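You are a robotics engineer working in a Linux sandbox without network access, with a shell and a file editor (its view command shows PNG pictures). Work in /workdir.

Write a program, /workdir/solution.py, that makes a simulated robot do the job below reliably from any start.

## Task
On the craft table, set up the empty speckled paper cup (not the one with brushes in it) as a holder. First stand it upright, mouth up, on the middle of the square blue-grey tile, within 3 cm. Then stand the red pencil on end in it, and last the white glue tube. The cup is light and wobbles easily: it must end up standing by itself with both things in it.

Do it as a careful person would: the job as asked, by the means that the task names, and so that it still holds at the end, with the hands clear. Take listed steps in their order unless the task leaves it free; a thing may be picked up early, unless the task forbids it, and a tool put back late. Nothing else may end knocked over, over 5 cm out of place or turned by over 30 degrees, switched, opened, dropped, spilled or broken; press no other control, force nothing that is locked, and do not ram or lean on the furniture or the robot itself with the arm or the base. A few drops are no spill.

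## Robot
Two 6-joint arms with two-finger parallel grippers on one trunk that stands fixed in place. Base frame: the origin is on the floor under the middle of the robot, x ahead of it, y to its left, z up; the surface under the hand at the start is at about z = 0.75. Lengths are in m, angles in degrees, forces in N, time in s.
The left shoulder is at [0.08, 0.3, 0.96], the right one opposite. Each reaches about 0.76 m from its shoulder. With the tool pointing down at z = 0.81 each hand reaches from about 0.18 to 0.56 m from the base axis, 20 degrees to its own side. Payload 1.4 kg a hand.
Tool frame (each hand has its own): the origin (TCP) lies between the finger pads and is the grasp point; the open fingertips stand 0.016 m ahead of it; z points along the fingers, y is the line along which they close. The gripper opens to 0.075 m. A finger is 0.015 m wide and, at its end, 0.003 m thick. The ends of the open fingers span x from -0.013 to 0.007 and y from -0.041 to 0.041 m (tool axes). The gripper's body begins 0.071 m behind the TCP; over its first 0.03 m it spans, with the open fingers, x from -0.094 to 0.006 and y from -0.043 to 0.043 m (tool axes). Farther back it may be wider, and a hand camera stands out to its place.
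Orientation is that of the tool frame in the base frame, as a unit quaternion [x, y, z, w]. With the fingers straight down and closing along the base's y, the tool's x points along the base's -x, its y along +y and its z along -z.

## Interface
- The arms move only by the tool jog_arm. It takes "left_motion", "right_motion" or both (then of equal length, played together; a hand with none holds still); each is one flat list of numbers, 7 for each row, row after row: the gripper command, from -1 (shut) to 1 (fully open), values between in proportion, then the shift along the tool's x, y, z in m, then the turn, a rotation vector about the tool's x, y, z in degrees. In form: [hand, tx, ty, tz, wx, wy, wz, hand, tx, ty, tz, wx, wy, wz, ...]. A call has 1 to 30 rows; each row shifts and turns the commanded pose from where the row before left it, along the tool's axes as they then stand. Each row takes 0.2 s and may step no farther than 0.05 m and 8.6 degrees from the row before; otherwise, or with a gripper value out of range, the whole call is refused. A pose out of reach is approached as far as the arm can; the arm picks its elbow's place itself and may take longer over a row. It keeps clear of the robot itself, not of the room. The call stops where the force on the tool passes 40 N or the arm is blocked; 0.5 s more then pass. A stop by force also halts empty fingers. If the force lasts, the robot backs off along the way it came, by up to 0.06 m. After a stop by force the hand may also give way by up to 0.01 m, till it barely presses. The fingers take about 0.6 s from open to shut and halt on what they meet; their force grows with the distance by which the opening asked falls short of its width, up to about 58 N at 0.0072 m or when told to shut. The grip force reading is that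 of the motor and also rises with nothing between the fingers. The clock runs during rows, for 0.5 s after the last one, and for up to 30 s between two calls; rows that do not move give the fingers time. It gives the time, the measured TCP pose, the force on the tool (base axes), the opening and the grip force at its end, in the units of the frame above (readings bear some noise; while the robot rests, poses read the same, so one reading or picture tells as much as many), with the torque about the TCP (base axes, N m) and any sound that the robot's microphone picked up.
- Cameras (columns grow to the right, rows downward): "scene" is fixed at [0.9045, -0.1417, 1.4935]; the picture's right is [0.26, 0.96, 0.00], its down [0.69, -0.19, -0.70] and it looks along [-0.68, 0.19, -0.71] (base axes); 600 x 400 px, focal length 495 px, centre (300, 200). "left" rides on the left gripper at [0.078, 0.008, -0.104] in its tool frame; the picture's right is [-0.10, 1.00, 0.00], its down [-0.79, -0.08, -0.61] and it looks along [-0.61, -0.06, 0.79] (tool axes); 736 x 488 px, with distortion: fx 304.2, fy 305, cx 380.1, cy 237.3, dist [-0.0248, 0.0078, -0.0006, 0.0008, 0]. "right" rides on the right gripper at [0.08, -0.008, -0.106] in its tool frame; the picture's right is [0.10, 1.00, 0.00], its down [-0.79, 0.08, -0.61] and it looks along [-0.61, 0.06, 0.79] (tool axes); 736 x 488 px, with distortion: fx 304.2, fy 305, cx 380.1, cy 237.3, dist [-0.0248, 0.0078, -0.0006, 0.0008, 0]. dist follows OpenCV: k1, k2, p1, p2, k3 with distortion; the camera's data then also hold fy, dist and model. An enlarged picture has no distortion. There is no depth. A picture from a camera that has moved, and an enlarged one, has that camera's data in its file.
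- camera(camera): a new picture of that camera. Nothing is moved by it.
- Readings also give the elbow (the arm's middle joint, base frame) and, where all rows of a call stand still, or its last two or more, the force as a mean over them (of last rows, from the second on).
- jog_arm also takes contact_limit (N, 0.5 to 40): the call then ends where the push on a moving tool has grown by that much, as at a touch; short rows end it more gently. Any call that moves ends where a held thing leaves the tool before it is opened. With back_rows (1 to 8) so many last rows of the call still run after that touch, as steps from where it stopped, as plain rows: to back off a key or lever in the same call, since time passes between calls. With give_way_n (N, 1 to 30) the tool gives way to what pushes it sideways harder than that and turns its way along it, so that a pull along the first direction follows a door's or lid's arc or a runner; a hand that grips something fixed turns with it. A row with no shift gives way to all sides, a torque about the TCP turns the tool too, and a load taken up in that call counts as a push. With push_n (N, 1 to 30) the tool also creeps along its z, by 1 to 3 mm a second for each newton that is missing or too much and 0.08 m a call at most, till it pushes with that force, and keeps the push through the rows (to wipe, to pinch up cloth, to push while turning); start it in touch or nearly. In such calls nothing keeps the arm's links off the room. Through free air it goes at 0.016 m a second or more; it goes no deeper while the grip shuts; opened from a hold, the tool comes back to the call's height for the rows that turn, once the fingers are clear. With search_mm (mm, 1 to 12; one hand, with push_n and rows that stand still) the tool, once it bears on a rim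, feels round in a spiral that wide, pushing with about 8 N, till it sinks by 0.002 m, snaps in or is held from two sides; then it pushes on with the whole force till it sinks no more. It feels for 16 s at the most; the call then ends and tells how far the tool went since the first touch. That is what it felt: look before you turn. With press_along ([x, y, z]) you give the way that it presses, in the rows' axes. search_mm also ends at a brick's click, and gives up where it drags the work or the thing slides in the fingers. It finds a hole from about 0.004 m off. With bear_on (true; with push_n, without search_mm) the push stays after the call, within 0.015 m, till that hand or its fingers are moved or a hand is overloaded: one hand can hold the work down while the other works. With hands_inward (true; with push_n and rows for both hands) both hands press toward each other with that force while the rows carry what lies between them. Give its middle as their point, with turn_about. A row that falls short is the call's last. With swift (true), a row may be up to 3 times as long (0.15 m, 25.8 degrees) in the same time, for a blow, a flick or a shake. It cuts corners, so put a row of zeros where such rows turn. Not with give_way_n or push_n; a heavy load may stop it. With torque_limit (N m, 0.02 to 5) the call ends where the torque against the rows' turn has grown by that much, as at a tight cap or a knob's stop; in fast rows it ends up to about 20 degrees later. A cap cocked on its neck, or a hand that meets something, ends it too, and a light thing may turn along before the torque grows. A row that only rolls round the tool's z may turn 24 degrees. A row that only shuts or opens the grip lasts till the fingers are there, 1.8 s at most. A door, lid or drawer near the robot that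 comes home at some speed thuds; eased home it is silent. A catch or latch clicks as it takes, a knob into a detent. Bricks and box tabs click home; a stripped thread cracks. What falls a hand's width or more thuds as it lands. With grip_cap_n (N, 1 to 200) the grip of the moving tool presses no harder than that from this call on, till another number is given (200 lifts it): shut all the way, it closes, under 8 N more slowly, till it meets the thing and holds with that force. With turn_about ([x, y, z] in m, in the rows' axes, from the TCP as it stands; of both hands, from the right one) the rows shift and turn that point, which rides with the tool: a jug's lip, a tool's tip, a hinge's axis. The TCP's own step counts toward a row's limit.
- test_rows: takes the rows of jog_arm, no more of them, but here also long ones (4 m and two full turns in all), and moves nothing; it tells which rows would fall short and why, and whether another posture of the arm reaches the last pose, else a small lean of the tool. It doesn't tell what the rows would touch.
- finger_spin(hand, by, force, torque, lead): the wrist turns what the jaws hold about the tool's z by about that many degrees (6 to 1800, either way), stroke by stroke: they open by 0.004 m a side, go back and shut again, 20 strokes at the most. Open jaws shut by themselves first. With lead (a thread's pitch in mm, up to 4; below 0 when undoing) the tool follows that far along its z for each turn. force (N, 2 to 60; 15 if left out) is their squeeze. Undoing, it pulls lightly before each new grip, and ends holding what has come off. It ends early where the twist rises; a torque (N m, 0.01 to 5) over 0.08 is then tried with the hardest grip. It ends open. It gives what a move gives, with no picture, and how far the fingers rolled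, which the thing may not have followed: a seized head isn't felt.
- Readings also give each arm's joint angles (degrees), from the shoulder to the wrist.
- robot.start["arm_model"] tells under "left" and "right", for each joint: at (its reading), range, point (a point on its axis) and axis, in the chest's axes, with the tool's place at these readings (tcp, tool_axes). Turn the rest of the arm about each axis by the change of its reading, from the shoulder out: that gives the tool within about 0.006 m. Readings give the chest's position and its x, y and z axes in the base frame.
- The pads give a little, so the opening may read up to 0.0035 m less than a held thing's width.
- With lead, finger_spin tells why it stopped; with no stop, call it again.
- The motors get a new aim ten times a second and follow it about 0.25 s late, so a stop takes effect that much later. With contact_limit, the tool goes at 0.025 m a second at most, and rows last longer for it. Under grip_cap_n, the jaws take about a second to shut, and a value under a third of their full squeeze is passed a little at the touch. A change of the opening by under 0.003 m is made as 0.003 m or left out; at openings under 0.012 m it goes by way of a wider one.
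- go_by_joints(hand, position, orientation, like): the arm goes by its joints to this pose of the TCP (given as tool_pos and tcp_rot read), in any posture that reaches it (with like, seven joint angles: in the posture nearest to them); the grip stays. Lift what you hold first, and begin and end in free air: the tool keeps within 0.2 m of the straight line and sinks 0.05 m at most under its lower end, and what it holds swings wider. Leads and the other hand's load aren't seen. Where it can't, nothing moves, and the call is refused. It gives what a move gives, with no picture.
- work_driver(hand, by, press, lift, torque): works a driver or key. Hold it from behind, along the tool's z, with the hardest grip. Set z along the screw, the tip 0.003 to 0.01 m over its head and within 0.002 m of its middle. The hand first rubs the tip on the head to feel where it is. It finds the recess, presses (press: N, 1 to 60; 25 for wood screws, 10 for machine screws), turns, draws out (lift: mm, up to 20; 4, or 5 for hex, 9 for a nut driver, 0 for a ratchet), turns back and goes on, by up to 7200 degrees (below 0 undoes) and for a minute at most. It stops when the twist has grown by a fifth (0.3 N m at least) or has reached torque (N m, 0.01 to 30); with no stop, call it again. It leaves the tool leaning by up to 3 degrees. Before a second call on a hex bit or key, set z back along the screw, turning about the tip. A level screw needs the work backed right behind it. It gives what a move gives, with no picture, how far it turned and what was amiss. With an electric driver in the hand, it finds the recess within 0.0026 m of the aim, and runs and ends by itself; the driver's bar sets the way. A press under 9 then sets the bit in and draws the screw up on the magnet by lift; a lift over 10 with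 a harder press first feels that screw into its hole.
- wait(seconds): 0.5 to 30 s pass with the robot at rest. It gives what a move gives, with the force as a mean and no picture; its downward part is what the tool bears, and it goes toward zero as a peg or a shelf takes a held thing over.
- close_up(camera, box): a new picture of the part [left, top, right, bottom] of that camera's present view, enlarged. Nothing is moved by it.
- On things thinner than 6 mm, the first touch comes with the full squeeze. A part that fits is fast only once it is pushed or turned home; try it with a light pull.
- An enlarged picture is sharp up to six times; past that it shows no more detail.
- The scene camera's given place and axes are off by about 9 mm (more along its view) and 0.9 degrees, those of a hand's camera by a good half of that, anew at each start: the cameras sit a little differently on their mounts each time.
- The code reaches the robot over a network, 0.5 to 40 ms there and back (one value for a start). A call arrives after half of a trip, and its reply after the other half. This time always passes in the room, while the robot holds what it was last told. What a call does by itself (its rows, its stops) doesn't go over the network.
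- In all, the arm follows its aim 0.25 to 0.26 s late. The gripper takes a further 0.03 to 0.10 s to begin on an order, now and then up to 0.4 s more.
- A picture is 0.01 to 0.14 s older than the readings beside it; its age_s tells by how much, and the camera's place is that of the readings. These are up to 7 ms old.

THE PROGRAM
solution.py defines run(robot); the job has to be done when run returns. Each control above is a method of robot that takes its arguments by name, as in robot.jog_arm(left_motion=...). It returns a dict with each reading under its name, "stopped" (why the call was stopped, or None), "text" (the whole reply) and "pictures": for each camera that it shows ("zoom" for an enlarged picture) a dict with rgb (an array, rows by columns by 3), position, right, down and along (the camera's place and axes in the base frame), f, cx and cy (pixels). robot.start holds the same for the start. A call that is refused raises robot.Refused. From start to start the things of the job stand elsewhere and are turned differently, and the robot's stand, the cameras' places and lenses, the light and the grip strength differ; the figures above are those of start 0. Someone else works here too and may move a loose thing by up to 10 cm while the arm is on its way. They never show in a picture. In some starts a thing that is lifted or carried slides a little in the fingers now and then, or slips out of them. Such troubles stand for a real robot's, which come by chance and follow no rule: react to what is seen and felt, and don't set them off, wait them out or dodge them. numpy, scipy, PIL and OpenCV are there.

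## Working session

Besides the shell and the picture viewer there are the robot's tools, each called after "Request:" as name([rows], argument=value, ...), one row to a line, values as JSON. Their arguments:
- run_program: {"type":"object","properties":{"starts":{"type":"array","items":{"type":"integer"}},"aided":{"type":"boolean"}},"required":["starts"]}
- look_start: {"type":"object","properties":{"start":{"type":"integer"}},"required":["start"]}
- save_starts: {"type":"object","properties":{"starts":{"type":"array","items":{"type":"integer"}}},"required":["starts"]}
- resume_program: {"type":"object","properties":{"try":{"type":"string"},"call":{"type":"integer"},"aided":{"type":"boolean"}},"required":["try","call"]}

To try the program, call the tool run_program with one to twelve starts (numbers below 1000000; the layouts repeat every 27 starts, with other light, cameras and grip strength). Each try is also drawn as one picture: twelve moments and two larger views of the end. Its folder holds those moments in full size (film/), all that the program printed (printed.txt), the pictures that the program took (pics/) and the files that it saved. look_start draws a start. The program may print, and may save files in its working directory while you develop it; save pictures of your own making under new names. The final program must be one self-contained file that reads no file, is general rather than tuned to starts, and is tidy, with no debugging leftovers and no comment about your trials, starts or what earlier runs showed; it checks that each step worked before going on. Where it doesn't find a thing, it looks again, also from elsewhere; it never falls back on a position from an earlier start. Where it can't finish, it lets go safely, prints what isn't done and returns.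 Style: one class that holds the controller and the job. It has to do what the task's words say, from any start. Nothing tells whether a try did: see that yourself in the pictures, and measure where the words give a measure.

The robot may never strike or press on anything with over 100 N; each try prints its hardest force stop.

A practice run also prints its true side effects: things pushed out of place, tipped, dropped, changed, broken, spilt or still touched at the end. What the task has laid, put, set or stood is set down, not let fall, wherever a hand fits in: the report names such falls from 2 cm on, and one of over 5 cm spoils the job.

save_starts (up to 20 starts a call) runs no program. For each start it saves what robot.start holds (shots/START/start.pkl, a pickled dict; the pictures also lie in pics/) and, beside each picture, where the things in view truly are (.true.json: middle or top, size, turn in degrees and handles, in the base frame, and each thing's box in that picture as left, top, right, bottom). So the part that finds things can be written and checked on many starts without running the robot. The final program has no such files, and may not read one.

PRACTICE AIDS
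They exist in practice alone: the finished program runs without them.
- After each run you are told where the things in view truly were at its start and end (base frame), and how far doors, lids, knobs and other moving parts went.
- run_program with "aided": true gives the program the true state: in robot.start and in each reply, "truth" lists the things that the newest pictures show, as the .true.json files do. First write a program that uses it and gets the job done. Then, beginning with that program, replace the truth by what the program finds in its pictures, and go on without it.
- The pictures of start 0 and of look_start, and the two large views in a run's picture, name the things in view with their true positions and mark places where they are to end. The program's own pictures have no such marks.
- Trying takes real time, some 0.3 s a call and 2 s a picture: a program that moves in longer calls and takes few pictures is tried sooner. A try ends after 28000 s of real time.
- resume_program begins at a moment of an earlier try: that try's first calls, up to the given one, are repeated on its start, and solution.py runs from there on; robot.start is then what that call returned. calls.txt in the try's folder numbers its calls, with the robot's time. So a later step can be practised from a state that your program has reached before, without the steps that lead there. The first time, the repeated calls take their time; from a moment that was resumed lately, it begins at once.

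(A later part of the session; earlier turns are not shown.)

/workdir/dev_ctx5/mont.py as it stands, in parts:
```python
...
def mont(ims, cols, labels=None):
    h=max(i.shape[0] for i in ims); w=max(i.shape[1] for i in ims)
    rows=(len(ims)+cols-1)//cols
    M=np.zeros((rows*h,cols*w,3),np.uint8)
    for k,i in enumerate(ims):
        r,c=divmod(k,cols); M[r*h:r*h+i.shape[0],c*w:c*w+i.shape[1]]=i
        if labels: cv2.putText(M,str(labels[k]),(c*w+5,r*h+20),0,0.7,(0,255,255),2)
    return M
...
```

```bash
cd /workdir; cat dev/p4.py dev/tail.py
```

```text
    # ------------------------------------------------------------ planning

    def room_maps(self, thing, pose, views):
        known = carry(pose, skin(thing, around=16)), carry(self.tile, tile_outline()[0])
        return [(view.lens, view.eye, bare_cloth(view, *known)) for view in views]

    def near_cup(self, points, margin, itself=True, size=0.0):
        """A cost for each set of points, or balls of that size, nearer than the margin to the cup or what is in it."""
        things = list(self.inside.values()) + ([(CUP, self.cup)] if itself and self.cup is not None else [])
        gaps = [gap(thing, pose, points).min(-1) - size for thing, pose in things]
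        return sum((60 * np.maximum(1 - each / margin, 0) ** 2 for each in gaps), np.zeros(points.shape[:-2]))

    def clutter_cost(self, thing, points, maps):
        """How badly each set of points fits among the things on the table; the lowest points count most."""
        low = np.interp(points[..., 2] - TABLE, [0.008, 0.016], [1, 0])
        cost = np.maximum(crowding(maps, points, 0.012 - 0.006 * low), low * self.over_tile(points, 0.005))
        return (cost * (0.4 + 5 * low)).sum(-1) + self.near_cup(points, 0.025, thing is not CUP)

    def reach_cost(self, hand, poses, rise=0.05):
        """Nothing for poses that the arm reaches with ease and its wrist clear of the cup, also that much higher."""
        joints, margin = self.solve(hand, np.stack([poses, shift(Z * rise) @ poses]))
        crowded = self.near_cup(self.wrist(hand, joints), 0.03, size=WRIST_RADIUS).max(0)
        return np.interp(margin.min(0), [-1, 0, 8], [1000, 3, 0]) + 3 * crowded

    def grasps(self, hand, thing, poses, holds):
        """The tool's poses for the holds on a thing; on a thin one the fingertips just touch what it lies on."""
        grasps = poses @ holds
        if thing is CUP:
            return grasps
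        ground = middle(thing, poses)[..., 2] - thing.rest[0]
        lowest = carry(grasps, self.body(hand, thing.jaws.opening))[..., 2].min(-1)
        return shift(Z * (ground - lowest)[..., None]) @ grasps

    def grasp_cost(self, hand, thing, jaws, grasps, maps):
        points = carry(grasps, self.body(hand, jaws.opening))
        return self.clutter_cost(thing, points, maps) + 1e4 * np.maximum(TABLE - 0.004 - points[..., 2].min(-1), 0)

    def plan_direct(self, hand, thing, pose, maps):
        """The best hold for taking a thing from where it is and standing it up."""
        holds, awkward = standing_holds(thing)
        poses = pose[None]
        if is_upright(pose):
            swing = np.arange(-40, 41, 10.0)
            poses = shift(place(pose)) @ about(Z, self.azimuth(hand, place(pose)) + swing)
            awkward = awkward + np.abs(swing)[:, None] / 10 + 6 * (holds[:, 1, 3] * outward(hand) < 0)
        grasps = self.grasps(hand, thing, poses[:, None], holds)
        cost = awkward + self.grasp_cost(hand, thing, thing.jaws, grasps, maps) + self.reach_cost(hand, grasps)
        turned, best = np.unravel_index(cost.argmin(), cost.shape)
        return Plan(cost.min(), hand, poses[turned], holds[best], thing.jaws, spot=None)

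    def handy_spots(self, hand, thing, pose, maps):
        """Poses on bare cloth near a lying thing from which it could well be stood up, with their costs."""
        steps, here = np.arange(-0.16, 0.161, 0.02), middle(thing, pose)
        dx, dy, swing = grid(steps, steps, np.arange(-180, 180, 10))
        spots = lying(thing, here[0] + dx, here[1] + dy, heading_of(pose[:3, 2]) + swing)
        along, across = grid(np.linspace(-0.008, thing.length + 0.008, 12), [-1, 0, 1])
        footprint = np.c_[radius(thing, along, 1), across * (radius(thing, along) + 0.008), along]
        cost = 10 * np.hypot(dx, dy) + np.abs(swing) / 90 + self.clutter_cost(thing, carry(spots, footprint), maps)
        kept = cost.argsort()[:1500]
        spots, cost = spots[kept], cost[kept]

        holds, awkward = standing_holds(thing)
        grasps = self.grasps(hand, thing, spots[:, None], holds[awkward < 1.1])
        cost = cost[:, None] + awkward[awkward < 1.1] + self.grasp_cost(hand, thing, thing.jaws, grasps, maps)
        kept = np.unravel_index(cost.argsort(None)[:2500], cost.shape)
        spots, cost = spots[kept[0]], cost[kept] + self.reach_cost(hand, grasps[kept])
        kept = cost.argsort()[:100]
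        return spots[kept], cost[kept]

    def plan_detour(self, hand, thing, pose, maps, surcharge):
        """The best hold for taking a lying thing, and the handier spot to lay it on."""

        def cost_at(poses, holds):
            grasps = self.grasps(hand, thing, poses, holds)
            return self.grasp_cost(hand, thing, thing.moving_jaws, grasps, maps) + self.reach_cost(hand, grasps)

        holds, awkward = moving_holds(thing)
        first = awkward + cost_at(pose, holds)
        kept = first.argsort()[:8]
        holds, first = holds[kept], first[kept]
        spots, cost = self.handy_spots(hand, thing, pose, maps)
        cost = cost[:, None] + first + cost_at(spots[:, None], holds)
        spot, best = np.unravel_index(cost.argmin(), cost.shape)
        return Plan(cost.min() + surcharge, hand, pose, holds[best], thing.moving_jaws, spots[spot])

    def plan_pick(self, thing, pose, views, surcharge):
        """The hand and hold to take a thing with and, if that is better by the surcharge, a spot to lay it on first."""
        maps, plans = self.room_maps(thing, pose, views), []
        for hand in self.hands_for(thing, middle(thing, pose)):
            plans.append(self.plan_direct(hand, thing, pose, maps))
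            if not is_upright(pose) and plans[-1].cost >= surcharge + 1:
                plans.append(self.plan_detour(hand, thing, pose, maps, surcharge))
            best = min(plans, key=lambda plan: plan.cost)
            if best.cost < 40:
                break
        if best.cost > 500:
            raise RuntimeError(f"the {thing.name} is where neither hand can take it")
        return best

    def plan_entry(self):
        """The tool's pose that stands the held thing in the cup, leaning away from the hand, and the pose above it."""
        hand, thing, in_tool = self.held.hand, self.held.thing, np.linalg.inv(self.held.grip)
        foot, top = sorted(ends(thing, in_tool), key=lambda end: -end[0] - end[2])
        load, body = carry(in_tool, skin(thing)), self.body(hand, self.width(hand) + 0.008)
        azimuth, floor = self.azimuth(hand, place(self.cup)), place(self.cup) + Z * CUP_FLOOR

        def poses(values):
            x, y, drop, heading, tilt, roll = values.T
            return pointing(floor + np.c_[x, y, np.abs(drop)], azimuth + heading, tilt, roll) @ shift(-foot)

        def cost(values):
            tool = poses(values)
            axis, own = tool[:, :3, :3] @ unit(top - foot), carry(tool, load) - place(self.cup)
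            past_wall = np.hypot(own[..., 0], own[..., 1]) - radius(CUP, own[..., 2]) + 0.001
            past_wall = np.where(own[..., 2] < CUP.length + 0.015, past_wall, -1).max(-1)
            lean = np.degrees(np.arccos(axis[:, 2]))
            total = 60 * np.maximum(past_wall / 0.008 + 1, 0) ** 2 + ((lean - thing.lean) / 6) ** 2
            total += (values[:, 2] / 0.008) ** 2 + (values[:, 3] / 25) ** 2 + (values[:, 5] / 12) ** 2
            total += (np.hypot(*(values[:, :2] - thing.foot * unit(axis[:, :2])).T) / 0.01) ** 2
            for lifted in (tool, shift(Z * 0.03) @ tool, shift(Z * 0.06) @ tool):
                total += self.near_cup(carry(lifted, body), 0.011)
                for neighbour, pose in self.inside.values():
                    total += 6 * np.maximum(1 - gap(neighbour, pose, carry(lifted, load)).min(-1) / 0.008, 0) ** 2
            promising = total <= np.percentile(total, 25)
            total[promising] += self.reach_cost(hand, tool[promising], 0.12)
            return total + 2000 * ~promising

        offsets = [-0.012, 0, 0.012]
        seeds = np.transpose(grid(offsets, offsets, [0.002, 0.015, 0.03], [-25, 0, 25], range(10, 85, 8), [0]))
        best, least = minimise(cost, seeds, [0.005, 0.005, 0.005, 10, 5, 6])
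        entry, drop = poses(best[None])[0], abs(best[2])
        if least > 200 or drop > 0.026:
            raise RuntimeError(f"the {thing.name} sits so in the fingers that it cannot go into the cup")
        return entry, shift(Z * (CUP.length + 0.012 - CUP_FLOOR - drop)) @ entry

    def plan_standing(self):
        """The pose on the tile's middle at which the held cup is easiest to set down."""
        hand, grip, swing = self.held.hand, self.held.grip, np.arange(-30, 31, 10.0)
        headings = self.azimuth(hand, place(self.tile)) - heading_of(grip[:3, 2]) + swing
        poses = shift(place(self.tile)) @ about(Z, headings)
        return poses[(self.reach_cost(hand, poses @ grip, 0.06) + np.abs(swing) / 10).argmin()]

    # ------------------------------------------------------------ handling

    def check_grip(self):
        if not self.held.jaws.least < self.width(self.held.hand) < self.held.jaws.most:
            raise RuntimeError(f"the {self.held.thing.name} is not between the fingers")

    def press_down(self, hand):
        """Seat the fingertips on the table; friction in the joints may hold them above it."""
        self.jog(hand, [self.as_read(hand)] * 5, push_n=2, press_along=(-self.tool(hand)[2, :3]).tolist())

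    def take(self, thing, plan):
        """Look at the thing again on the way to it, grip it and lift it a little."""
        hand = plan.hand
        back = plan.pose[:3, 2] if thing is CUP and plan.spot is None else Z  # a finger enters the cup by its mouth
        self.park(other(hand))
        self.opening[hand] = plan.jaws.opening
        self.travel(hand, shift(back * 0.045) @ self.grasps(hand, thing, plan.pose, plan.hold))
        pose = self.find_again(thing, plan.pose, self.look(hand))
        for _ in range(3):
            aim = self.grasps(hand, thing, pose, plan.hold)
            self.move(hand, shift(back * 0.028) @ aim, speed=0.06, within=0.002)
            pose = self.find_again(thing, pose, self.look(hand))
            grasp = self.grasps(hand, thing, pose, plan.hold)
            if np.linalg.norm(place(grasp) - place(aim)) < 0.005:
                break
        if thing is CUP:
            self.move(hand, grasp, speed=0.05, within=0.002)
        else:
            self.move(hand, shift(Z * 0.012) @ grasp, speed=0.05, within=0.002)
            self.move(hand, grasp, speed=0.03)
            self.press_down(hand)
        self.grip(hand, 0, grip_cap_n=plan.jaws.squeeze)
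        self.held = SimpleNamespace(hand=hand, thing=thing, jaws=plan.jaws, source=pose,
                                    grip=np.linalg.inv(pose) @ self.tool(hand))
        self.check_grip()
        self.handled.add(thing.name)
        if thing is CUP:
            self.cup, self.inside = None, {}
        self.move(hand, shift(Z * LIFT) @ self.tool(hand), speed=0.05, within=0.004)
        self.check_grip()

    def is_clear(self, goal):
        """Whether the hand and its load can go straight to a pose without meeting anything."""
        hand, thing = self.held.hand, self.held.thing
        way = self.line(hand, goal, 0.05) @ np.linalg.inv(self.as_read(hand)) @ self.tool(hand)
        points = carry(way, np.vstack([self.body(hand), carry(np.linalg.inv(self.held.grip), skin(thing))]))
        maps = self.room_maps(thing, self.held.source, self.latest_views())
        blocked = (crowding(maps, points, 0.003) * (points[..., 2] > TABLE + 0.04)).sum(-1)
        crowded = self.near_cup(points, 0.02) + self.reach_cost(hand, way, 0)
        return blocked.max() < 4.5 and crowded.max() < 8 and points[..., 2].min() > TABLE + 0.01

    def bring(self, pose):
        """Carry the held thing to just above a pose: low if the way is clear, else over everything."""
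        goal = shift(Z * LIFT) @ pose @ self.held.grip
        if self.is_clear(goal):
            self.move(self.held.hand, goal, speed=0.08, within=0.003)
        else:
            self.travel(self.held.hand, goal, speed=0.12)
        self.check_grip()

    def set_down(self, pose):
        """Lower the held thing to a pose, let go and lift the hand off it."""
        hand, jaws = self.held.hand, self.held.jaws
        goal = shift(-Z * 0.001) @ pose @ self.held.grip
        goal[2, 3] += max(TABLE - 0.003 - carry(goal, self.body(hand))[:, 2].min(), 0)
        self.move(hand, goal, speed=0.03, within=0.002)
        self.held = None
        self.grip(hand, jaws.opening)
        self.move(hand, shift(Z * 0.05) @ self.tool(hand), speed=0.08)

    def withdraw(self, hand):
        """Draw the open fingers back off a thing, and the more upward the less room the arm has for that."""
        back, up = np.array([[0.06, 0.045, 0.03, 0], [0, 0.015, 0.035, 0.06]])[..., None]
        poses = shift(Z * up) @ self.tool(hand) @ shift(-Z * back)
        self.move(hand, poses[np.argmax(self.solve(hand, poses)[1] > 1)], speed=0.05)

    def pick(self, thing, pose, views):
        """Take a thing so that it can be stood up, laying it down in a handier place first where that is needed."""
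        for surcharge in (3, 18, 63):
            plan = self.plan_pick(thing, pose, views, surcharge)
            self.take(thing, plan)
            if plan.spot is None:
                return
            self.bring(plan.spot)
            self.set_down(plan.spot)
            pose, views = self.find(thing, middle(thing, plan.spot))
        raise RuntimeError(f"the {thing.name} does not come to lie so that it can be stood up")

    def put_back(self):
        """Lay the held thing down where it was taken from, or just open the hand if it has been lost."""
        held = self.held
        try:
            self.check_grip()
            self.travel(held.hand, shift(Z * LIFT) @ held.source @ held.grip, speed=0.12)
            self.set_down(held.source)
        except RuntimeError:
            self.held = None
            self.grip(held.hand, held.jaws.opening)

    def clear_away(self):
        """Leave both hands empty and away from the work."""
        try:
            if self.held:
                self.put_back()
            self.park_both()
        except (RuntimeError, self.robot.Refused) as trouble:
            print(f"Could not clear the hands away: {trouble}.")

    # ------------------------------------------------------------ the job

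    def stand_cup(self, pose, views):
        """Stand the cup, with whatever is in it already, on the middle of the tile."""
        contents = self.inside
        self.pick(CUP, pose, views)
        hand, watcher = self.held.hand, other(self.held.hand)
        self.follow_tile()
        self.bring(self.plan_standing())
        if self.follow_tile():
            self.bring(self.plan_standing())
        self.measure_grip([self.look(hand), self.look_at(watcher, place(self.tile) + Z * 0.08, 0.2, 40)])
        standing = self.plan_standing()
        self.move(hand, shift(Z * 0.012) @ standing @ self.held.grip, speed=0.05, within=0.003)
        self.check_grip()
        self.set_down(standing)
        self.cup = shift(place(self.tile))
        moved = self.cup @ np.linalg.inv(pose)
        self.inside = {name: (thing, moved @ was) for name, (thing, was) in contents.items()}

    def stand_in_cup(self, thing):
        """Take a thing, see with both hands' cameras how it hangs over the cup, and lower it to the cup's floor."""
        self.pick(thing, *self.find(thing))
        hand, watcher = self.held.hand, other(self.held.hand)
        self.look_at(watcher, place(self.cup) + Z * 0.17, 0.19, 48)
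        entry, above = self.plan_entry()
        for _ in range(3):
            self.travel(hand, shift(Z * self.lack_of_height(hand, above)) @ above, speed=0.12)
            self.check_grip()
            views = [self.look(hand), self.look(watcher)]
            slid = self.measure_grip(views)
            entry, above = self.plan_entry()
            if slid < 0.012:
                break
        self.find_again(CUP, self.cup, views[1])
        self.move(hand, shift(Z * 0.02) @ above, speed=0.06, within=0.003)
        self.move(hand, shift(Z * 0.04) @ entry, speed=0.06, within=0.002)
        self.jog(hand, self.line(hand, entry, 0.03))
        if self.miss(hand, entry) > 0.012:
            raise RuntimeError(f"the {thing.name} met something on its way into the cup")
        self.move(hand, entry, speed=0.03, within=0.003)
        self.check_grip()
        self.inside[thing.name] = thing, self.tool(hand) @ np.linalg.inv(self.held.grip)
        self.held = None
        self.grip(hand, self.width(hand) + 0.008)
        self.withdraw(hand)

    def off_centre(self):
        return np.linalg.norm((place(self.cup) - place(self.tile))[:2])

    def take_stock(self):
        """See how far the job is done. Gives the cup's pose and the views of it."""
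        self.done = []
        self.park_both()
        self.follow_tile()
        pose, views = self.find(CUP, None if self.cup is None else middle(CUP, self.cup))
        self.cup = pose
        if not is_upright(pose):
            self.inside = {}
            return pose, views
        if PENCIL.name in self.handled:
            self.look_into_cup(views)
        if self.off_centre() < (0.022 if self.inside else 0.014):
            self.done = [CUP.name, *self.inside]
        return pose, views

    def missing(self):
        return [thing for thing in (CUP, PENCIL, TUBE) if thing.name not in self.done]

    def work(self):
        """Do the first step that is not done yet, over and over, till a look shows them all done."""
        for rounds_left in range(ROUNDS, -1, -1):
            try:
                if not self.calibrated:
                    self.calibrate()
                pose, views = self.take_stock()
                if not self.missing() or not rounds_left:
                    break
                if self.missing()[0] is CUP:
                    self.stand_cup(pose, views)
                else:
                    self.stand_in_cup(self.missing()[0])
            except (RuntimeError, ValueError, IndexError, self.robot.Refused) as trouble:
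                print(f"Trouble: {trouble}.")
                self.clear_away()
        self.clear_away()
        if self.missing():
            print("Not done: standing the " + ", the ".join(thing.name for thing in self.missing()) + ".")
        else:
            print("Done: the cup stands on the tile with the pencil and the glue tube in it.")


def run(robot):
    CupHolder(robot).work()
```

```bash
cd /workdir; cat dev/x4.py dev/lib.py dev/t48.py; for r in 315 300 323 307; do echo == $r; cat runs/029_start$r/printed.txt; ls runs/029_start$r; ls runs/029_start$r/pics | wc -l; done
```

```text
import pickle,builtins,time,traceback
OUT=open('out.txt','w')
def print(*a): builtins.print(*a,file=OUT,flush=True)
np.set_printoptions(precision=1,suppress=True,linewidth=190)
def run(robot):
    J=CupHolder(robot); LOG=[]; T={}; S=SimpleNamespace(tag='cal',off=np.zeros(3),n=0); TR=open('trace.txt','w'); NAMES=('paper cup','pencil','glue tube')
    def tr(n,T=T): return f"{n[:3]} {(np.array(T[n]['centre'])*1e3).round().astype(int)} y{T[n]['yaw']:.0f} t{T[n]['tilt']}" if n in T else ''
    def camera(camera):
        r=robot.camera(camera=camera); t={t['name']:t for t in r.get('truth',[])}; T.update(t); S.n+=1
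        LOG.append((S.tag,camera,{k:v for k,v in J.reading.items() if k not in('truth','pictures')},r['pictures'][camera],t,dict(held=J.held and (J.held.hand,J.held.thing.name,J.held.grip),cup=J.cup,inside={k:v[1] for k,v in J.inside.items()})))
        return r
    def jog_arm(**k):
        r=robot.jog_arm(**k); h='left' if 'left_motion' in k else 'right'; t={t['name']:t for t in r.get('truth',[])}; T.update(t); S.n+=1
        builtins.print(S.n,len(LOG),S.tag.split()[0],r['t'],h[0],len(k[h+'_motion'])//7,(place(J.tool(h,np.radians(r[h+'_joint angles'])[JOINTS]))*1e3).round().astype(int),r[h+'_width'],r[h+'_ft_force'],*[tr(n,t) for n in NAMES],r['stopped'] or '',r.get('sound') or '',file=TR,flush=True)
        return r
    def wait(seconds):
        r=robot.wait(seconds=seconds); S.n+=1
        builtins.print(S.n,len(LOG),'wait',r['t'],*[np.subtract(r[h+'_joint angles'],J.reading[h+'_joint angles'])[JOINTS] for h in HANDS],r['left_ft_force'],file=TR,flush=True)
        return r
    J.robot=SimpleNamespace(go_by_joints=robot.go_by_joints,wait=wait,jog_arm=jog_arm,camera=camera,Refused=robot.Refused)
    def err(thing,p): return ((middle(thing,p)-S.off-T[thing.name]['centre'])*1e3).round().astype(int) if thing.name in T else ''
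    def wrap(name,before=None,after=None):
        f=getattr(J,name)
        def g(*a,**k):
            if before: before(*a,**k)
            r=f(*a,**k)
            if after: after(r,*a,**k)
            return r
        setattr(J,name,g)
    def tag(x): S.tag=x
    G=globals(); mini=G['minimise']
    def minimise_(*a,**k): S.min=mini(*a,**k); return S.min
    G['minimise']=minimise_; S.loc=[]; S.ins=[]
    wrap('adjust',None,lambda r,*a:setattr(S,'fit',r))
    wrap('locate',None,lambda r,*a,**k:S.loc.append(r[1]))
    wrap('locate_from_side',None,lambda r,*a,**k:S.loc.append(r[1]))
    wrap('locate_inside',None,lambda r,t,v:S.ins.append((t,*r)))
    def cal(r):
        if 'work tile' in T: S.off=(place(J.tile)-T['work tile']['top'])*[1,1,0]
        print('cal',round(S.fit,2),S.off*1e3)
    wrap('calibrate',None,cal)
    wrap('find',lambda t,n=None:tag('find '+t.name),lambda r,t,n=None:print(len(LOG),'found',t.name[:3],f'{max(S.loc[-2 if t is CUP else -1:]):.2f}',(middle(t,r[0])*1e3).round().astype(int),err(t,r[0]),'LYING' if t is CUP and not is_upright(r[0]) else ''))
    def take(t,p): tag('pre '+t.name); print(' plan',p.hand[0],round(p.cost,1),(place(p.hold)*1e3).round(),(p.hold[:3,2]*100).round(),*(((middle(t,p.spot)*1e3).round(),heading_of(p.spot[:3,2]).round()) if p.spot is not None else ()))
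    wrap('take',take,lambda r,t,p:(tag('held '+t.name),print(' took',J.reading[p.hand+'_width'],err(t,J.tool(p.hand)@np.linalg.inv(J.held.grip)))))
    wrap('find_again',None,lambda r,t,p,v:print(' again',t.name[:3],f'{S.loc[-1]:.2f}',((middle(t,r)-middle(t,p))*1e3).round()))
    wrap('measure_grip',None,lambda r,v:print(' ',len(LOG),'grip',f'{-S.min[1]:.2f}',(S.min[0]*[1e3,1e3,1e3,57,57,57,1e3]).round(),err(J.held.thing,J.tool(J.held.hand)@np.linalg.inv(J.held.grip))))
    wrap('is_clear',None,lambda r,*a:print(' low' if r else ' HIGH'))
    wrap('plan_entry',None,lambda r:setattr(S,'entry',S.min))
    wrap('stand_in_cup',None,lambda r,t:print(' entry',(S.entry[0]*[1e3,1e3,1e3,1,1,1]).round(),round(S.entry[1],1),tr(t.name)))
    wrap('look_into_cup',lambda v:(tag('stock'),S.ins.clear()),lambda r,v:print(' ',len(LOG),'in',*[f"{t.name[:3]} {s:.2f} {err(t,J.cup@p) if t.name in J.inside else ''}" for t,p,s in S.ins],'cup',((place(J.cup)-place(J.tile))*1e3).round()))
    wrap('follow_tile',None,lambda r:r and print(' TILE MOVED',place(J.tile)*1e3))
    if 'fault' in G: fault(J,T,S,wrap,tr)
    try: J.work()
    except Exception as e: print(traceback.format_exc())
    import resource; print(*[tr(n) for n in NAMES],'MB',resource.getrusage(0).ru_maxrss//1024)
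    pickle.dump((LOG,J.errors,J.tile,S.off,J.arms),open('log.pkl','wb'))
import sys,pickle,time,types,glob,os; sys.path.insert(0,'/workdir/dev')
from mont import mont
m=types.ModuleType('m'); exec(compile(''.join(open(f).read() for f in sorted(glob.glob('/workdir/dev/p[0-9].py'))),'all','exec'),m.__dict__); globals().update({k:v for k,v in m.__dict__.items() if k[:2]!='__'})
np.set_printoptions(precision=1,suppress=True,linewidth=190)
def job(s): return CupHolder(SimpleNamespace(start=pickle.load(open(f'/workdir/shots/{s%27 if s>39 else s}/start.pkl','rb'))))
def mk(J,c,pic): return J.make_view(c,pic,*((J.joints(c),J.width(c)) if c in HANDS else ()))
def load(run):
    """job with its calibration, and the logged views (each with .truth, .tag)"""
    D=pickle.load(open(f'/workdir/runs/{run}/log.pkl','rb')); L,err,tile,off=D[:4]
    J=job(int(run.split('start')[1])); J.errors=err; J.arms=D[4] if len(D)>4 else J.arms; J.tile=tile; J.off=off; J.cup=None; J.calibrated=True; V=[]
    for tag,c,r,pic,t,*x in L:
        J.reading=r; v=mk(J,c,pic); v.truth=t; v.tag=tag; v.reading=r; v.x=x and x[0]; V.append(v)
    return J,V
def true(J,thing,v):
    t=v.truth[thing.name]; c=np.array(t['centre'])+J.off
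    if thing is CUP: return shift([c[0],c[1],TABLE if c[2]<.809 else TABLE+.006])
    p=lying(thing,c[0],c[1],t['yaw']+(0 if thing is PENCIL else 90))
    return p@shift(Z*.002) if thing is TUBE else p
def show(v,gain=1.25): return np.clip(v.rgb[...,::-1]*gain,0,255).astype(np.uint8).copy()
def draw(im,v,thing,p,col=(0,255,0),k=1):
    e=((place(v.eye)-place(p))@p[:3,:3])[None]
    z,part=np.hstack([grid(np.linspace(0,1,14)*thing.length,[-1,1])]+[grid([z],np.linspace(-q,q,c)) for z,q,c in thing.rings])
    for q in project(v.lens,v.eye,carry(p,surface(thing,e,z,part)[0])): cv2.circle(im,((q+.5)*k-.5).round().astype(int).clip(-999,4999),1,col,-1)
    return im
from lib import *
def old(view):
    neutral = ramp(np.abs(view.red), 0.16, 0.08) * ramp(np.abs(view.blue - 0.04), 0.24, 0.14)
    return neutral * ramp(view.detail, 0.006, 0.016) * ramp(view.light, -1.5, -0.9)
def new(view):
    label=ramp(view.blue,0.1,0.2)*ramp(np.abs(view.red+0.6*view.blue),0.16,0.08)*ramp(view.detail,0.02,0.04)*ramp(view.light,-1.5,-0.9)
    return np.maximum(old(view),label)
new=m.tube_print
def opened(run):
    D=pickle.load(open(f'/workdir/runs/{run}/log.pkl','rb')); J=job(int(run.split('start')[1])); J.errors=D[1]; J.tile=D[2]; J.off=D[3]; J.arms=D[4]; J.calibrated=True
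    def V(i): J.reading=D[0][i][2]; return mk(J,D[0][i][1],D[0][i][3])
    return J,D[0],V
def rep(J,v,near):
    out=[]
    for f in (old,new):
        TUBE.colour=f
        p,s=J.locate(TUBE,v,near,.02,False)
        keep=v.hidden.copy(); d=distance_from(v,carry(p,skin(TUBE))); v.hidden[d<6]=np.nan
        q,s2=J.locate(TUBE,v,place(v.eye),.45,False); v.hidden=keep
        out.append(f'{s:.2f} h{heading_of(p[:3,2]):.0f} false {s2:.2f} {(middle(TUBE,q)[:2]*1e3).round()}')
    return ' -> '.join(out)
if __name__=='__main__':
    J,L,V=opened('026_start259')
    for i in (44,46,50,54,55,58,66): 
        if L[i][1]!='scene': print(i,L[i][1],rep(J,V(i),np.array([.346,-.262,.756])),flush=True)
    for run,y in (('026_start245',-.147),('026_start247',-.097),('026_start258',-.147),('026_start265',-.197),('026_start260',-.147)):
        J,L,V=opened(run); x={'247':.391,'258':.491,'265':.491}.get(run[-3:],.441)
        k=[i for i,l in enumerate(L) if l[0]=='find glue tube'][0]
        for i in (2,k): print(run[-3:],i,rep(J,V(i),np.array([x,y,.756])),flush=True)
== 315
Trouble: the pencil is no longer where it was.
Trouble: the pencil is no longer where it was.
Trouble: the pencil is no longer where it was.
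Trouble: the pencil is no longer where it was.
Trouble: the pencil is no longer where it was.
Trouble: the pencil is no longer where it was.
Trouble: the pencil is no longer where it was.
Trouble: the pencil is no longer where it was.
Trouble: the pencil is no longer where it was.
Trouble: the pencil is no longer where it was.
Trouble: the pencil is no longer where it was.
Trouble: the pencil is no longer where it was.
Trouble: the pencil is no longer where it was.
Not done: standing the pencil, the glue tube.
calls.txt
film
film.png
pics
printed.txt
solution.py
272
== 300
Trouble: the paper cup is no longer where it was.
Trouble: the paper cup is nowhere to be seen.
Done: the cup stands on the tile with the pencil and the glue tube in it.
calls.txt
film
film.png
pics
printed.txt
solution.py
174
== 323
Trouble: the right arm did not get where it was sent (stopped in row 5 (right hand): the held thing left the tool; the commanded pose is now the measured one).
Trouble: the right arm did not get where it was sent (stopped in row 9 (right hand): the held thing left the tool; the commanded pose is now the measured one).
Done: the cup stands on the tile with the pencil and the glue tube in it.
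calls.txt
film
film.png
pics
printed.txt
solution.py
142
== 307
Trouble: the paper cup is no longer where it was.
Trouble: the left arm did not get where it was sent (stopped in row 4 (left hand): the held thing left the tool; the commanded pose is now the measured one).
Done: the cup stands on the tile with the pencil and the glue tube in it.
calls.txt
film
film.png
pics
printed.txt
solution.py
128
```

```bash
cd /workdir; ls runs/029_start315/pics | head -100 | tr '\n' ' '; echo; sed -n 1,140p runs/029_start315/calls.txt | cut -c1-130 | grep -n camera | tr '\n' ';' | cut -c1-3000; cat dev/mont.py; ls runs/029_start315/pics/*.json | head -1 | xargs cat
```

```text
000_left.json 000_left.png 000_right.json 000_right.png 000_scene.json 000_scene.png 001_scene.json 001_scene.png 005_right.json 005_right.png 009_right.json 009_right.png 015_right.json 015_right.png 019_right.json 019_right.png 024_left.json 024_left.png 029_left.json 029_left.png 035_left.json 035_left.png 039_left.json 039_left.png 041_scene.json 041_scene.png 045_left.json 045_left.png 050_left.json 050_left.png 054_left.json 054_left.png 059_left.json 059_left.png 063_left.json 063_left.png 068_left.json 068_left.png 072_left.json 072_left.png 078_left.json 078_left.png 085_scene.json 085_scene.png 088_scene.json 088_scene.png 090_left.json 090_left.png 093_right.json 093_right.png 103_scene.json 103_scene.png 106_left.json 106_left.png 111_left.json 111_left.png 115_left.json 115_left.png 119_left.json 119_left.png 125_left.json 125_left.png 130_left.json 130_left.png 149_left.json 149_left.png 152_left.json 152_left.png 156_left.json 156_left.png 161_left.json 161_left.png 163_scene.json 163_scene.png 166_left.json 166_left.png 169_left.json 169_left.png 174_right.json 174_right.png 179_left.json 179_left.png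 182_left.json 182_left.png 186_left.json 186_left.png 192_left.json 192_left.png 194_scene.json 194_scene.png 197_left.json 197_left.png 201_left.json 201_left.png 206_right.json 206_right.png 210_left.json 210_left.png 214_left.json 214_left.png 
1:1 0.1 s camera;4:4 5.1 s camera;7:7 12.1 s camera;11:11 24.2 s camera;14:14 31.1 s camera;18:18 40.5 s camera;22:22 48.5 s camera;26:26 60.5 s camera;29:29 67.5 s camera;31:31 74.3 s camera;34:34 85.7 s camera;38:38 93.6 s camera;41:41 100.9 s camera;45:45 108.9 s camera;48:48 118.3 s camera;52:52 126.9 s camera;56:56 130.3 s camera;61:61 134.4 s camera;67:67 143.6 s camera;70:70 149.9 s camera;72:72 151.1 s camera;75:75 156.0 s camera;83:83 171.5 s camera;86:86 176.5 s camera;90:90 186.4 s camera;93:93 196.0 s camera;97:97 204.9 s camera;102:102 213.7 s camera;107:107 217.8 s camera;123:123 247.9 s camera;126:126 255.8 s camera;129:129 262.0 s camera;134:134 266.4 s camera;136:136 271.5 s camera;139:139 276.5 s camera;
import sys, cv2, numpy as np
def mont(ims, cols, labels=None):
    h=max(i.shape[0] for i in ims); w=max(i.shape[1] for i in ims)
    rows=(len(ims)+cols-1)//cols
    M=np.zeros((rows*h,cols*w,3),np.uint8)
    for k,i in enumerate(ims):
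        r,c=divmod(k,cols); M[r*h:r*h+i.shape[0],c*w:c*w+i.shape[1]]=i
        if labels: cv2.putText(M,str(labels[k]),(c*w+5,r*h+20),0,0.7,(0,255,255),2)
    return M
if __name__=='__main__':
    import pickle
    for g in range(3):
        ims=[];L=[]
        for s in range(g*9,g*9+9):
            d=pickle.load(open(f'shots/{s}/start.pkl','rb'))
            ims.append(d['pictures']['scene']['rgb'][:,:,::-1]);L.append(s)
        cv2.imwrite(f'dev/m{g}.png',mont(ims,3,L))
{"position": [0.3174, 0.3082, 0.9907], "right": [0.1014, 0.9948, -0.0061], "down": [0.7848, -0.0762, 0.615], "along": [0.6113, -0.0671, -0.7884], "f": 304.2, "cx": 380.1, "cy": 237.3, "fy": 305.0, "dist": [-0.0248, 0.0078, -0.0006, 0.0008, 0], "model": "radial", "age_s": 0.036}
```

View /workdir/runs/029_start315/film.png

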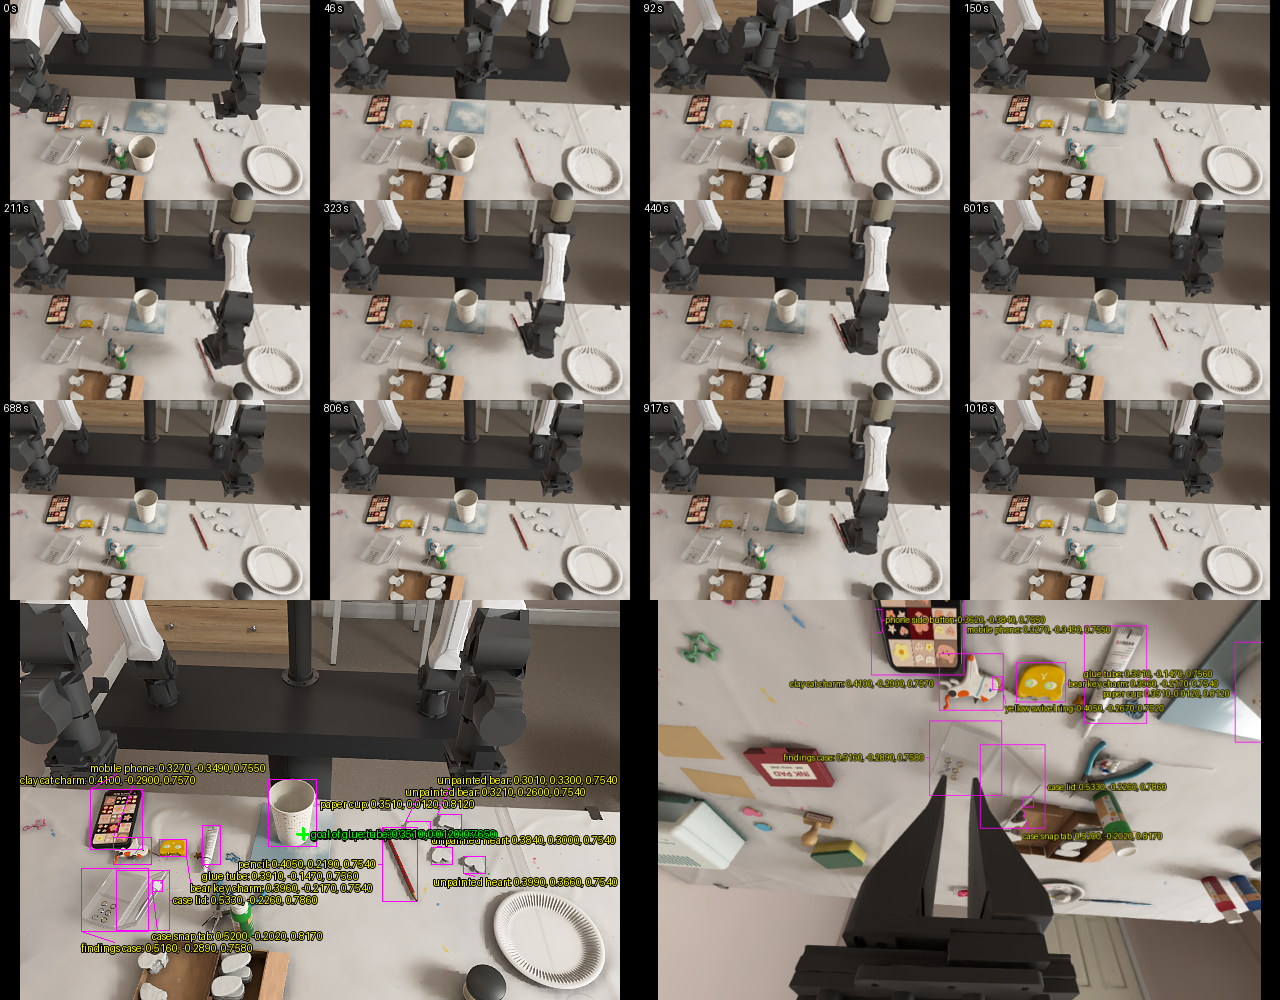

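```bash
cd /workdir; python3 -c "
import sys; sys.path.insert(0,'dev')
from mont import mont
import cv2
n=['125_left','130_left','149_left','152_left','156_left','161_left','186_left','192_left','214_left']
ims=[cv2.resize(cv2.imread(f'runs/029_start315/pics/{k}.png'),None,fx=.7,fy=.7) for k in n]
cv2.imwrite('dev/v.png',mont(ims,3,n))"
```

```text
(no output)
```

View /workdir/dev/v.png

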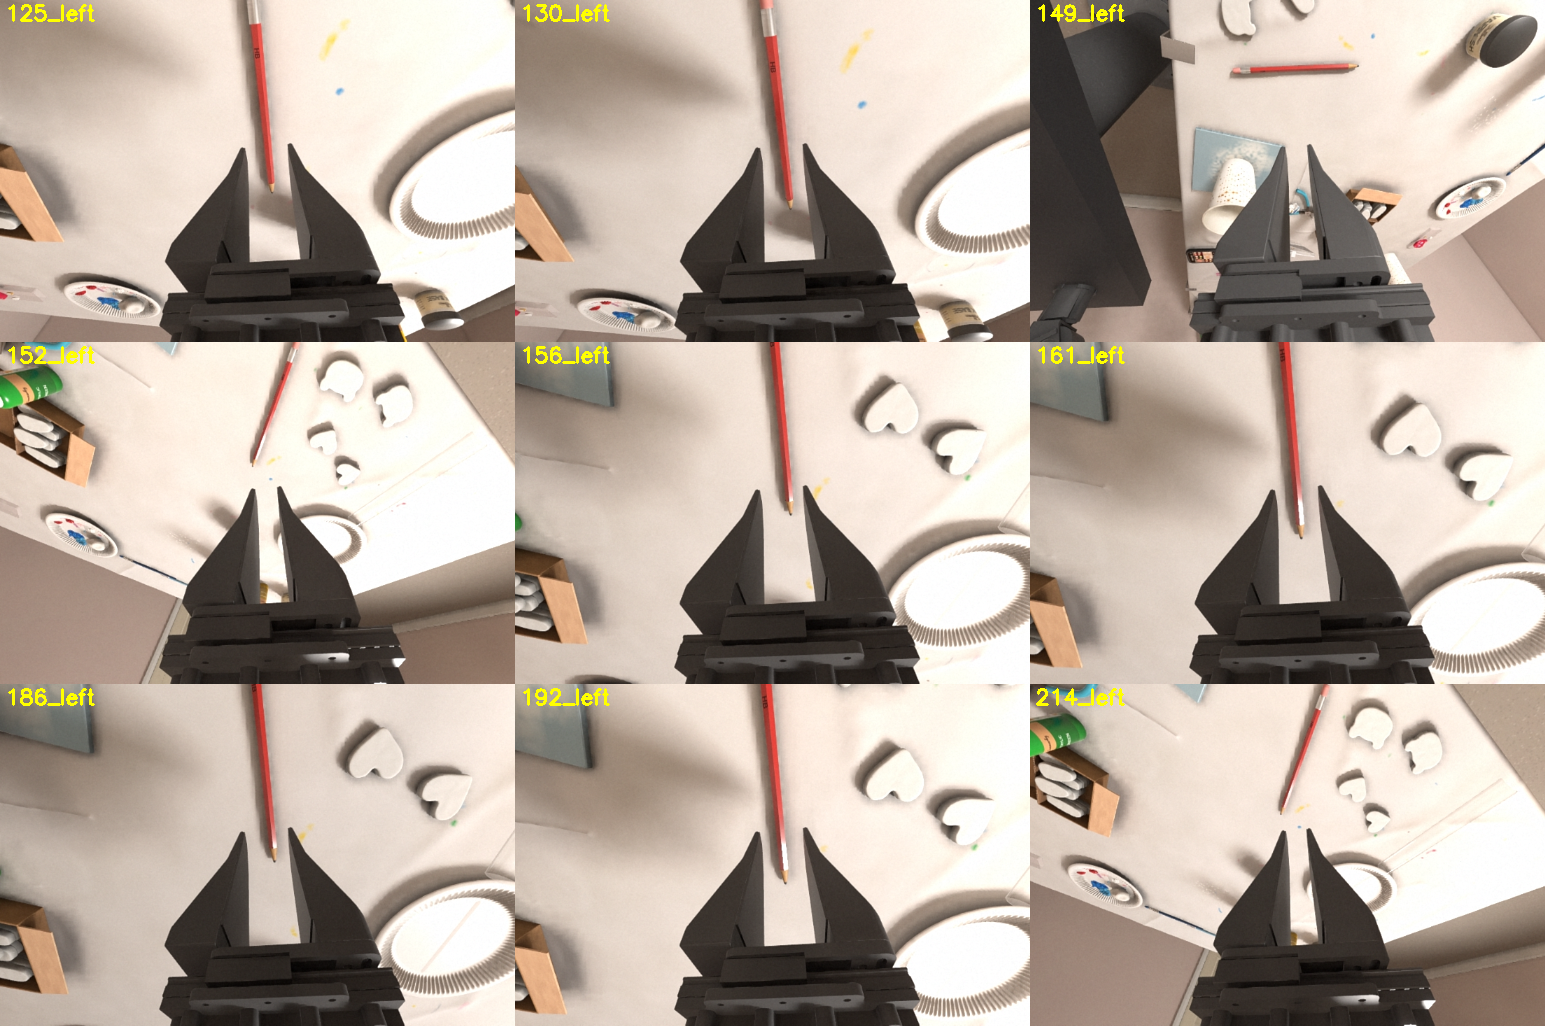

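View /workdir/runs/029_start323/film.png

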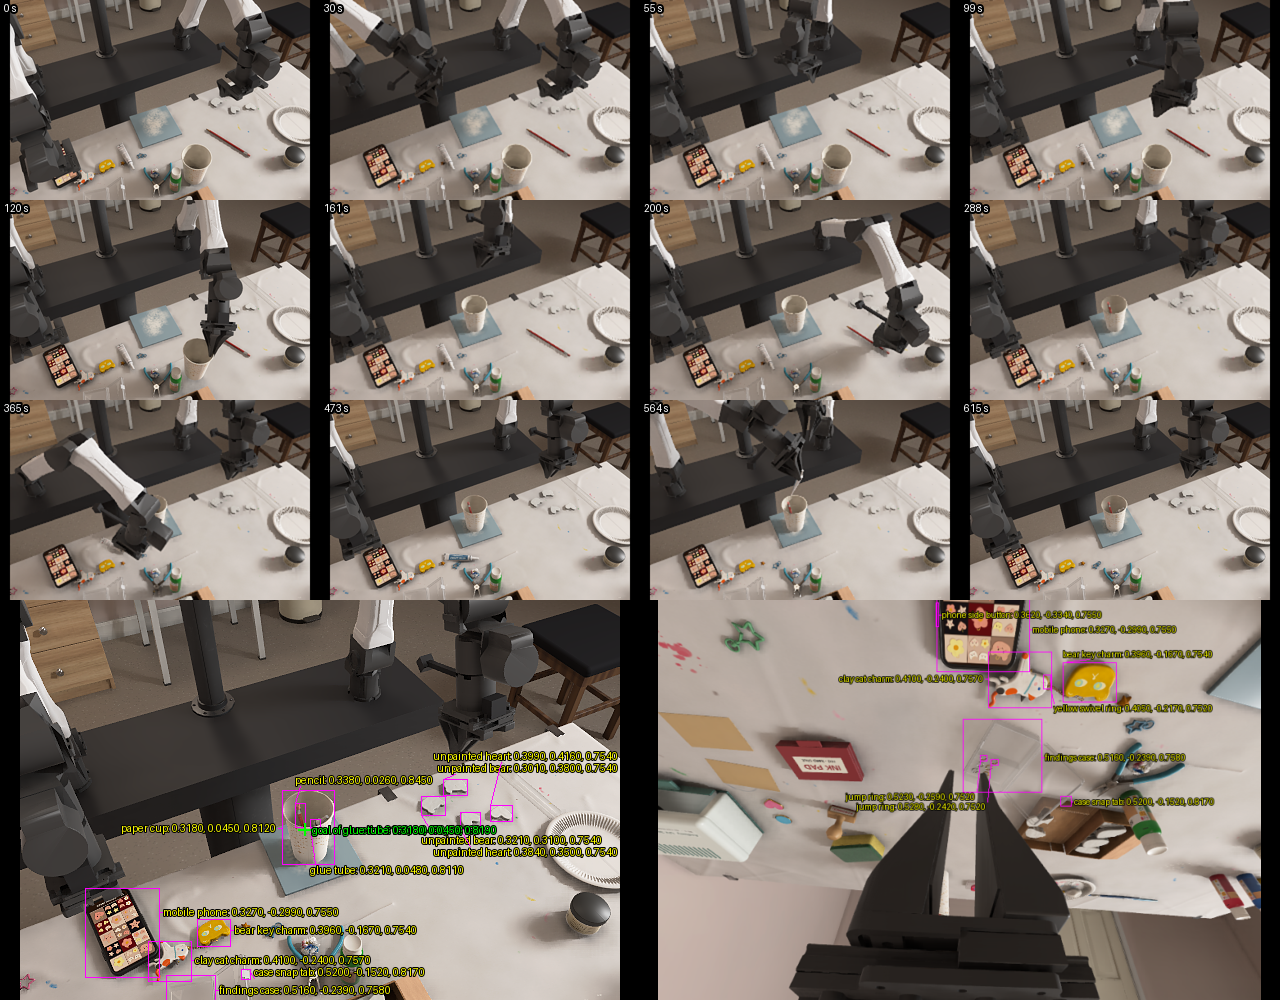

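```bash
cd /workdir; ls runs/029_start323/pics/*.png | xargs -n1 basename | tr '\n' ' '; echo; cut -c1-150 runs/029_start323/calls.txt | tail -135 | awk '{printf "%s|", $0}' | cut -c1-5000
```

```text
000_left.png 000_right.png 000_scene.png 001_scene.png 005_right.png 009_right.png 015_right.png 019_right.png 025_left.png 029_left.png 035_left.png 042_left.png 046_scene.png 050_left.png 054_left.png 059_left.png 065_left.png 071_scene.png 075_scene.png 077_left.png 080_right.png 090_scene.png 093_left.png 097_left.png 101_left.png 105_left.png 108_left.png 114_left.png 126_right.png 131_left.png 133_right.png 145_scene.png 148_left.png 152_left.png 156_right.png 161_left.png 165_right.png 169_right.png 172_right.png 175_right.png 179_right.png 195_right.png 198_right.png 202_right.png 205_right.png 214_left.png 220_scene.png 223_left.png 226_left.png 231_right.png 234_right.png 237_right.png 242_right.png 245_right.png 254_left.png 260_scene.png 263_left.png 266_left.png 270_right.png 274_right.png 277_right.png 280_right.png 283_right.png 288_right.png 300_left.png 304_right.png 306_left.png 317_scene.png 320_left.png 323_left.png 327_right.png 
153 333.9 s jog_arm|154 337.7 s jog_arm|155 338.4 s jog_arm|156 339.7 s jog_arm|157 342.5 s jog_arm|158 343.9 s jog_arm|159 345.6 s jog_arm|160 350.4 s jog_arm|161 351.4 s wait|162 351.4 s camera|163 358.4 s jog_arm|164 359.5 s wait|165 359.5 s camera|166 365.1 s jog_arm|167 366.1 s wait|168 366.1 s camera|169 367.6 s jog_arm|170 368.6 s wait|171 368.6 s camera|172 370.1 s jog_arm|173 371.4 s jog_arm|174 372.9 s jog_arm|175 375.2 s jog_arm|176 376.9 s jog_arm|177 378.4 s jog_arm|178 382.0 s jog_arm|179 383.1 s wait|180 383.1 s camera|181 385.9 s jog_arm|182 387.4 s jog_arm|183 391.0 s jog_arm|184 394.4 s jog_arm|185 394.4 s camera|186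 398.5 s jog_arm|187 399.5 s wait|188 399.5 s camera|189 407.5 s jog_arm|190 408.5 s wait|191 408.5 s camera|192 413.6 s jog_arm|193 418.0 s jog_arm|194 419.0 s wait|195 419.0 s camera|196 425.6 s jog_arm|197 426.6 s wait|198 426.6 s camera|199 433.8 s jog_arm|200 434.8 s wait|201 434.8 s camera|202 441.4 s jog_arm|203 442.4 s wait|204 443.5 s wait|205 443.5 s camera|206 445.1 s jog_arm|207 446.1 s wait|208 446.1 s camera|209 447.5 s jog_arm|210 448.9 s jog_arm|211 450.4 s jog_arm|212 453.5 s jog_arm|213 455.1 s jog_arm|214 456.5 s jog_arm|215 460.1 s jog_arm|216 461.1 s wait|217 461.1 s camera|218 464.4 s jog_arm|219 465.7 s jog_arm|220 469.3 s jog_arm|221 473.1 s jog_arm|222 473.1 s camera|223 477.2 s jog_arm|224 478.2 s wait|225 478.2 s camera|226 485.8 s jog_arm|227 486.8 s wait|228 486.8 s camera|229 491.7 s jog_arm|230 496.1 s jog_arm|231 497.1 s wait|232 497.1 s camera|233 506.4 s jog_arm|234 507.4 s wait|235 507.4 s camera|236 510.7 s jog_arm|237 511.7 s wait|238 511.7 s camera|239 518.8 s jog_arm|240 519.8 s wait|241 519.8 s camera|242 527.4 s jog_arm|243 528.4 s wait|244 528.4 s camera|245 529.8 s jog_arm|246 530.6 s jog_arm|247 531.5 s jog_arm|248 532.5 s wait|249 532.5 s camera|250 533.9 s jog_arm|251 534.6 s jog_arm|252 535.8 s jog_arm|253 537.3 s jog_arm|254 540.1 s jog_arm|255 541.8 s jog_arm|256 543.0 s jog_arm|257 544.0 s jog_arm|258 547.6 s jog_arm|259 548.6 s wait|260 548.6 s camera|261 556.1 s jog_arm|262 557.6 s jog_arm|263 558.6 s wait|264 558.6 s camera|265 559.7 s wait|266 559.7 s camera|267 563.6 s jog_arm|268 564.5 s jog_arm|269 567.5 s jog_arm|270 570.4 s jog_arm|271 571.1 s jog_arm|272 572.5 s jog_arm|273 575.0 s jog_arm|274 578.6 s jog_arm|275 584.2 s jog_arm|276 584.2 s camera|277 588.3 s jog_arm|278 589.3 s wait|279 589.3 s camera|280 597.0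 s jog_arm|281 598.0 s wait|282 598.0 s camera|283 603.0 s jog_arm|284 607.4 s jog_arm|285 608.4 s wait|286 608.4 s camera|287 615.4 s jog_arm|
```

```bash
cd /workdir; python3 -c "
import sys; sys.path.insert(0,'dev')
from mont import mont
import cv2
n=['165_right','179_right','195_right','205_right','214_left','234_right','245_right','254_left','270_right','274_right','288_right','327_right']
ims=[cv2.resize(cv2.imread(f'runs/029_start323/pics/{k}.png'),None,fx=.7,fy=.7) for k in n]
cv2.imwrite('dev/v.png',mont(ims,3,n))"
```

```text
(no output)
```

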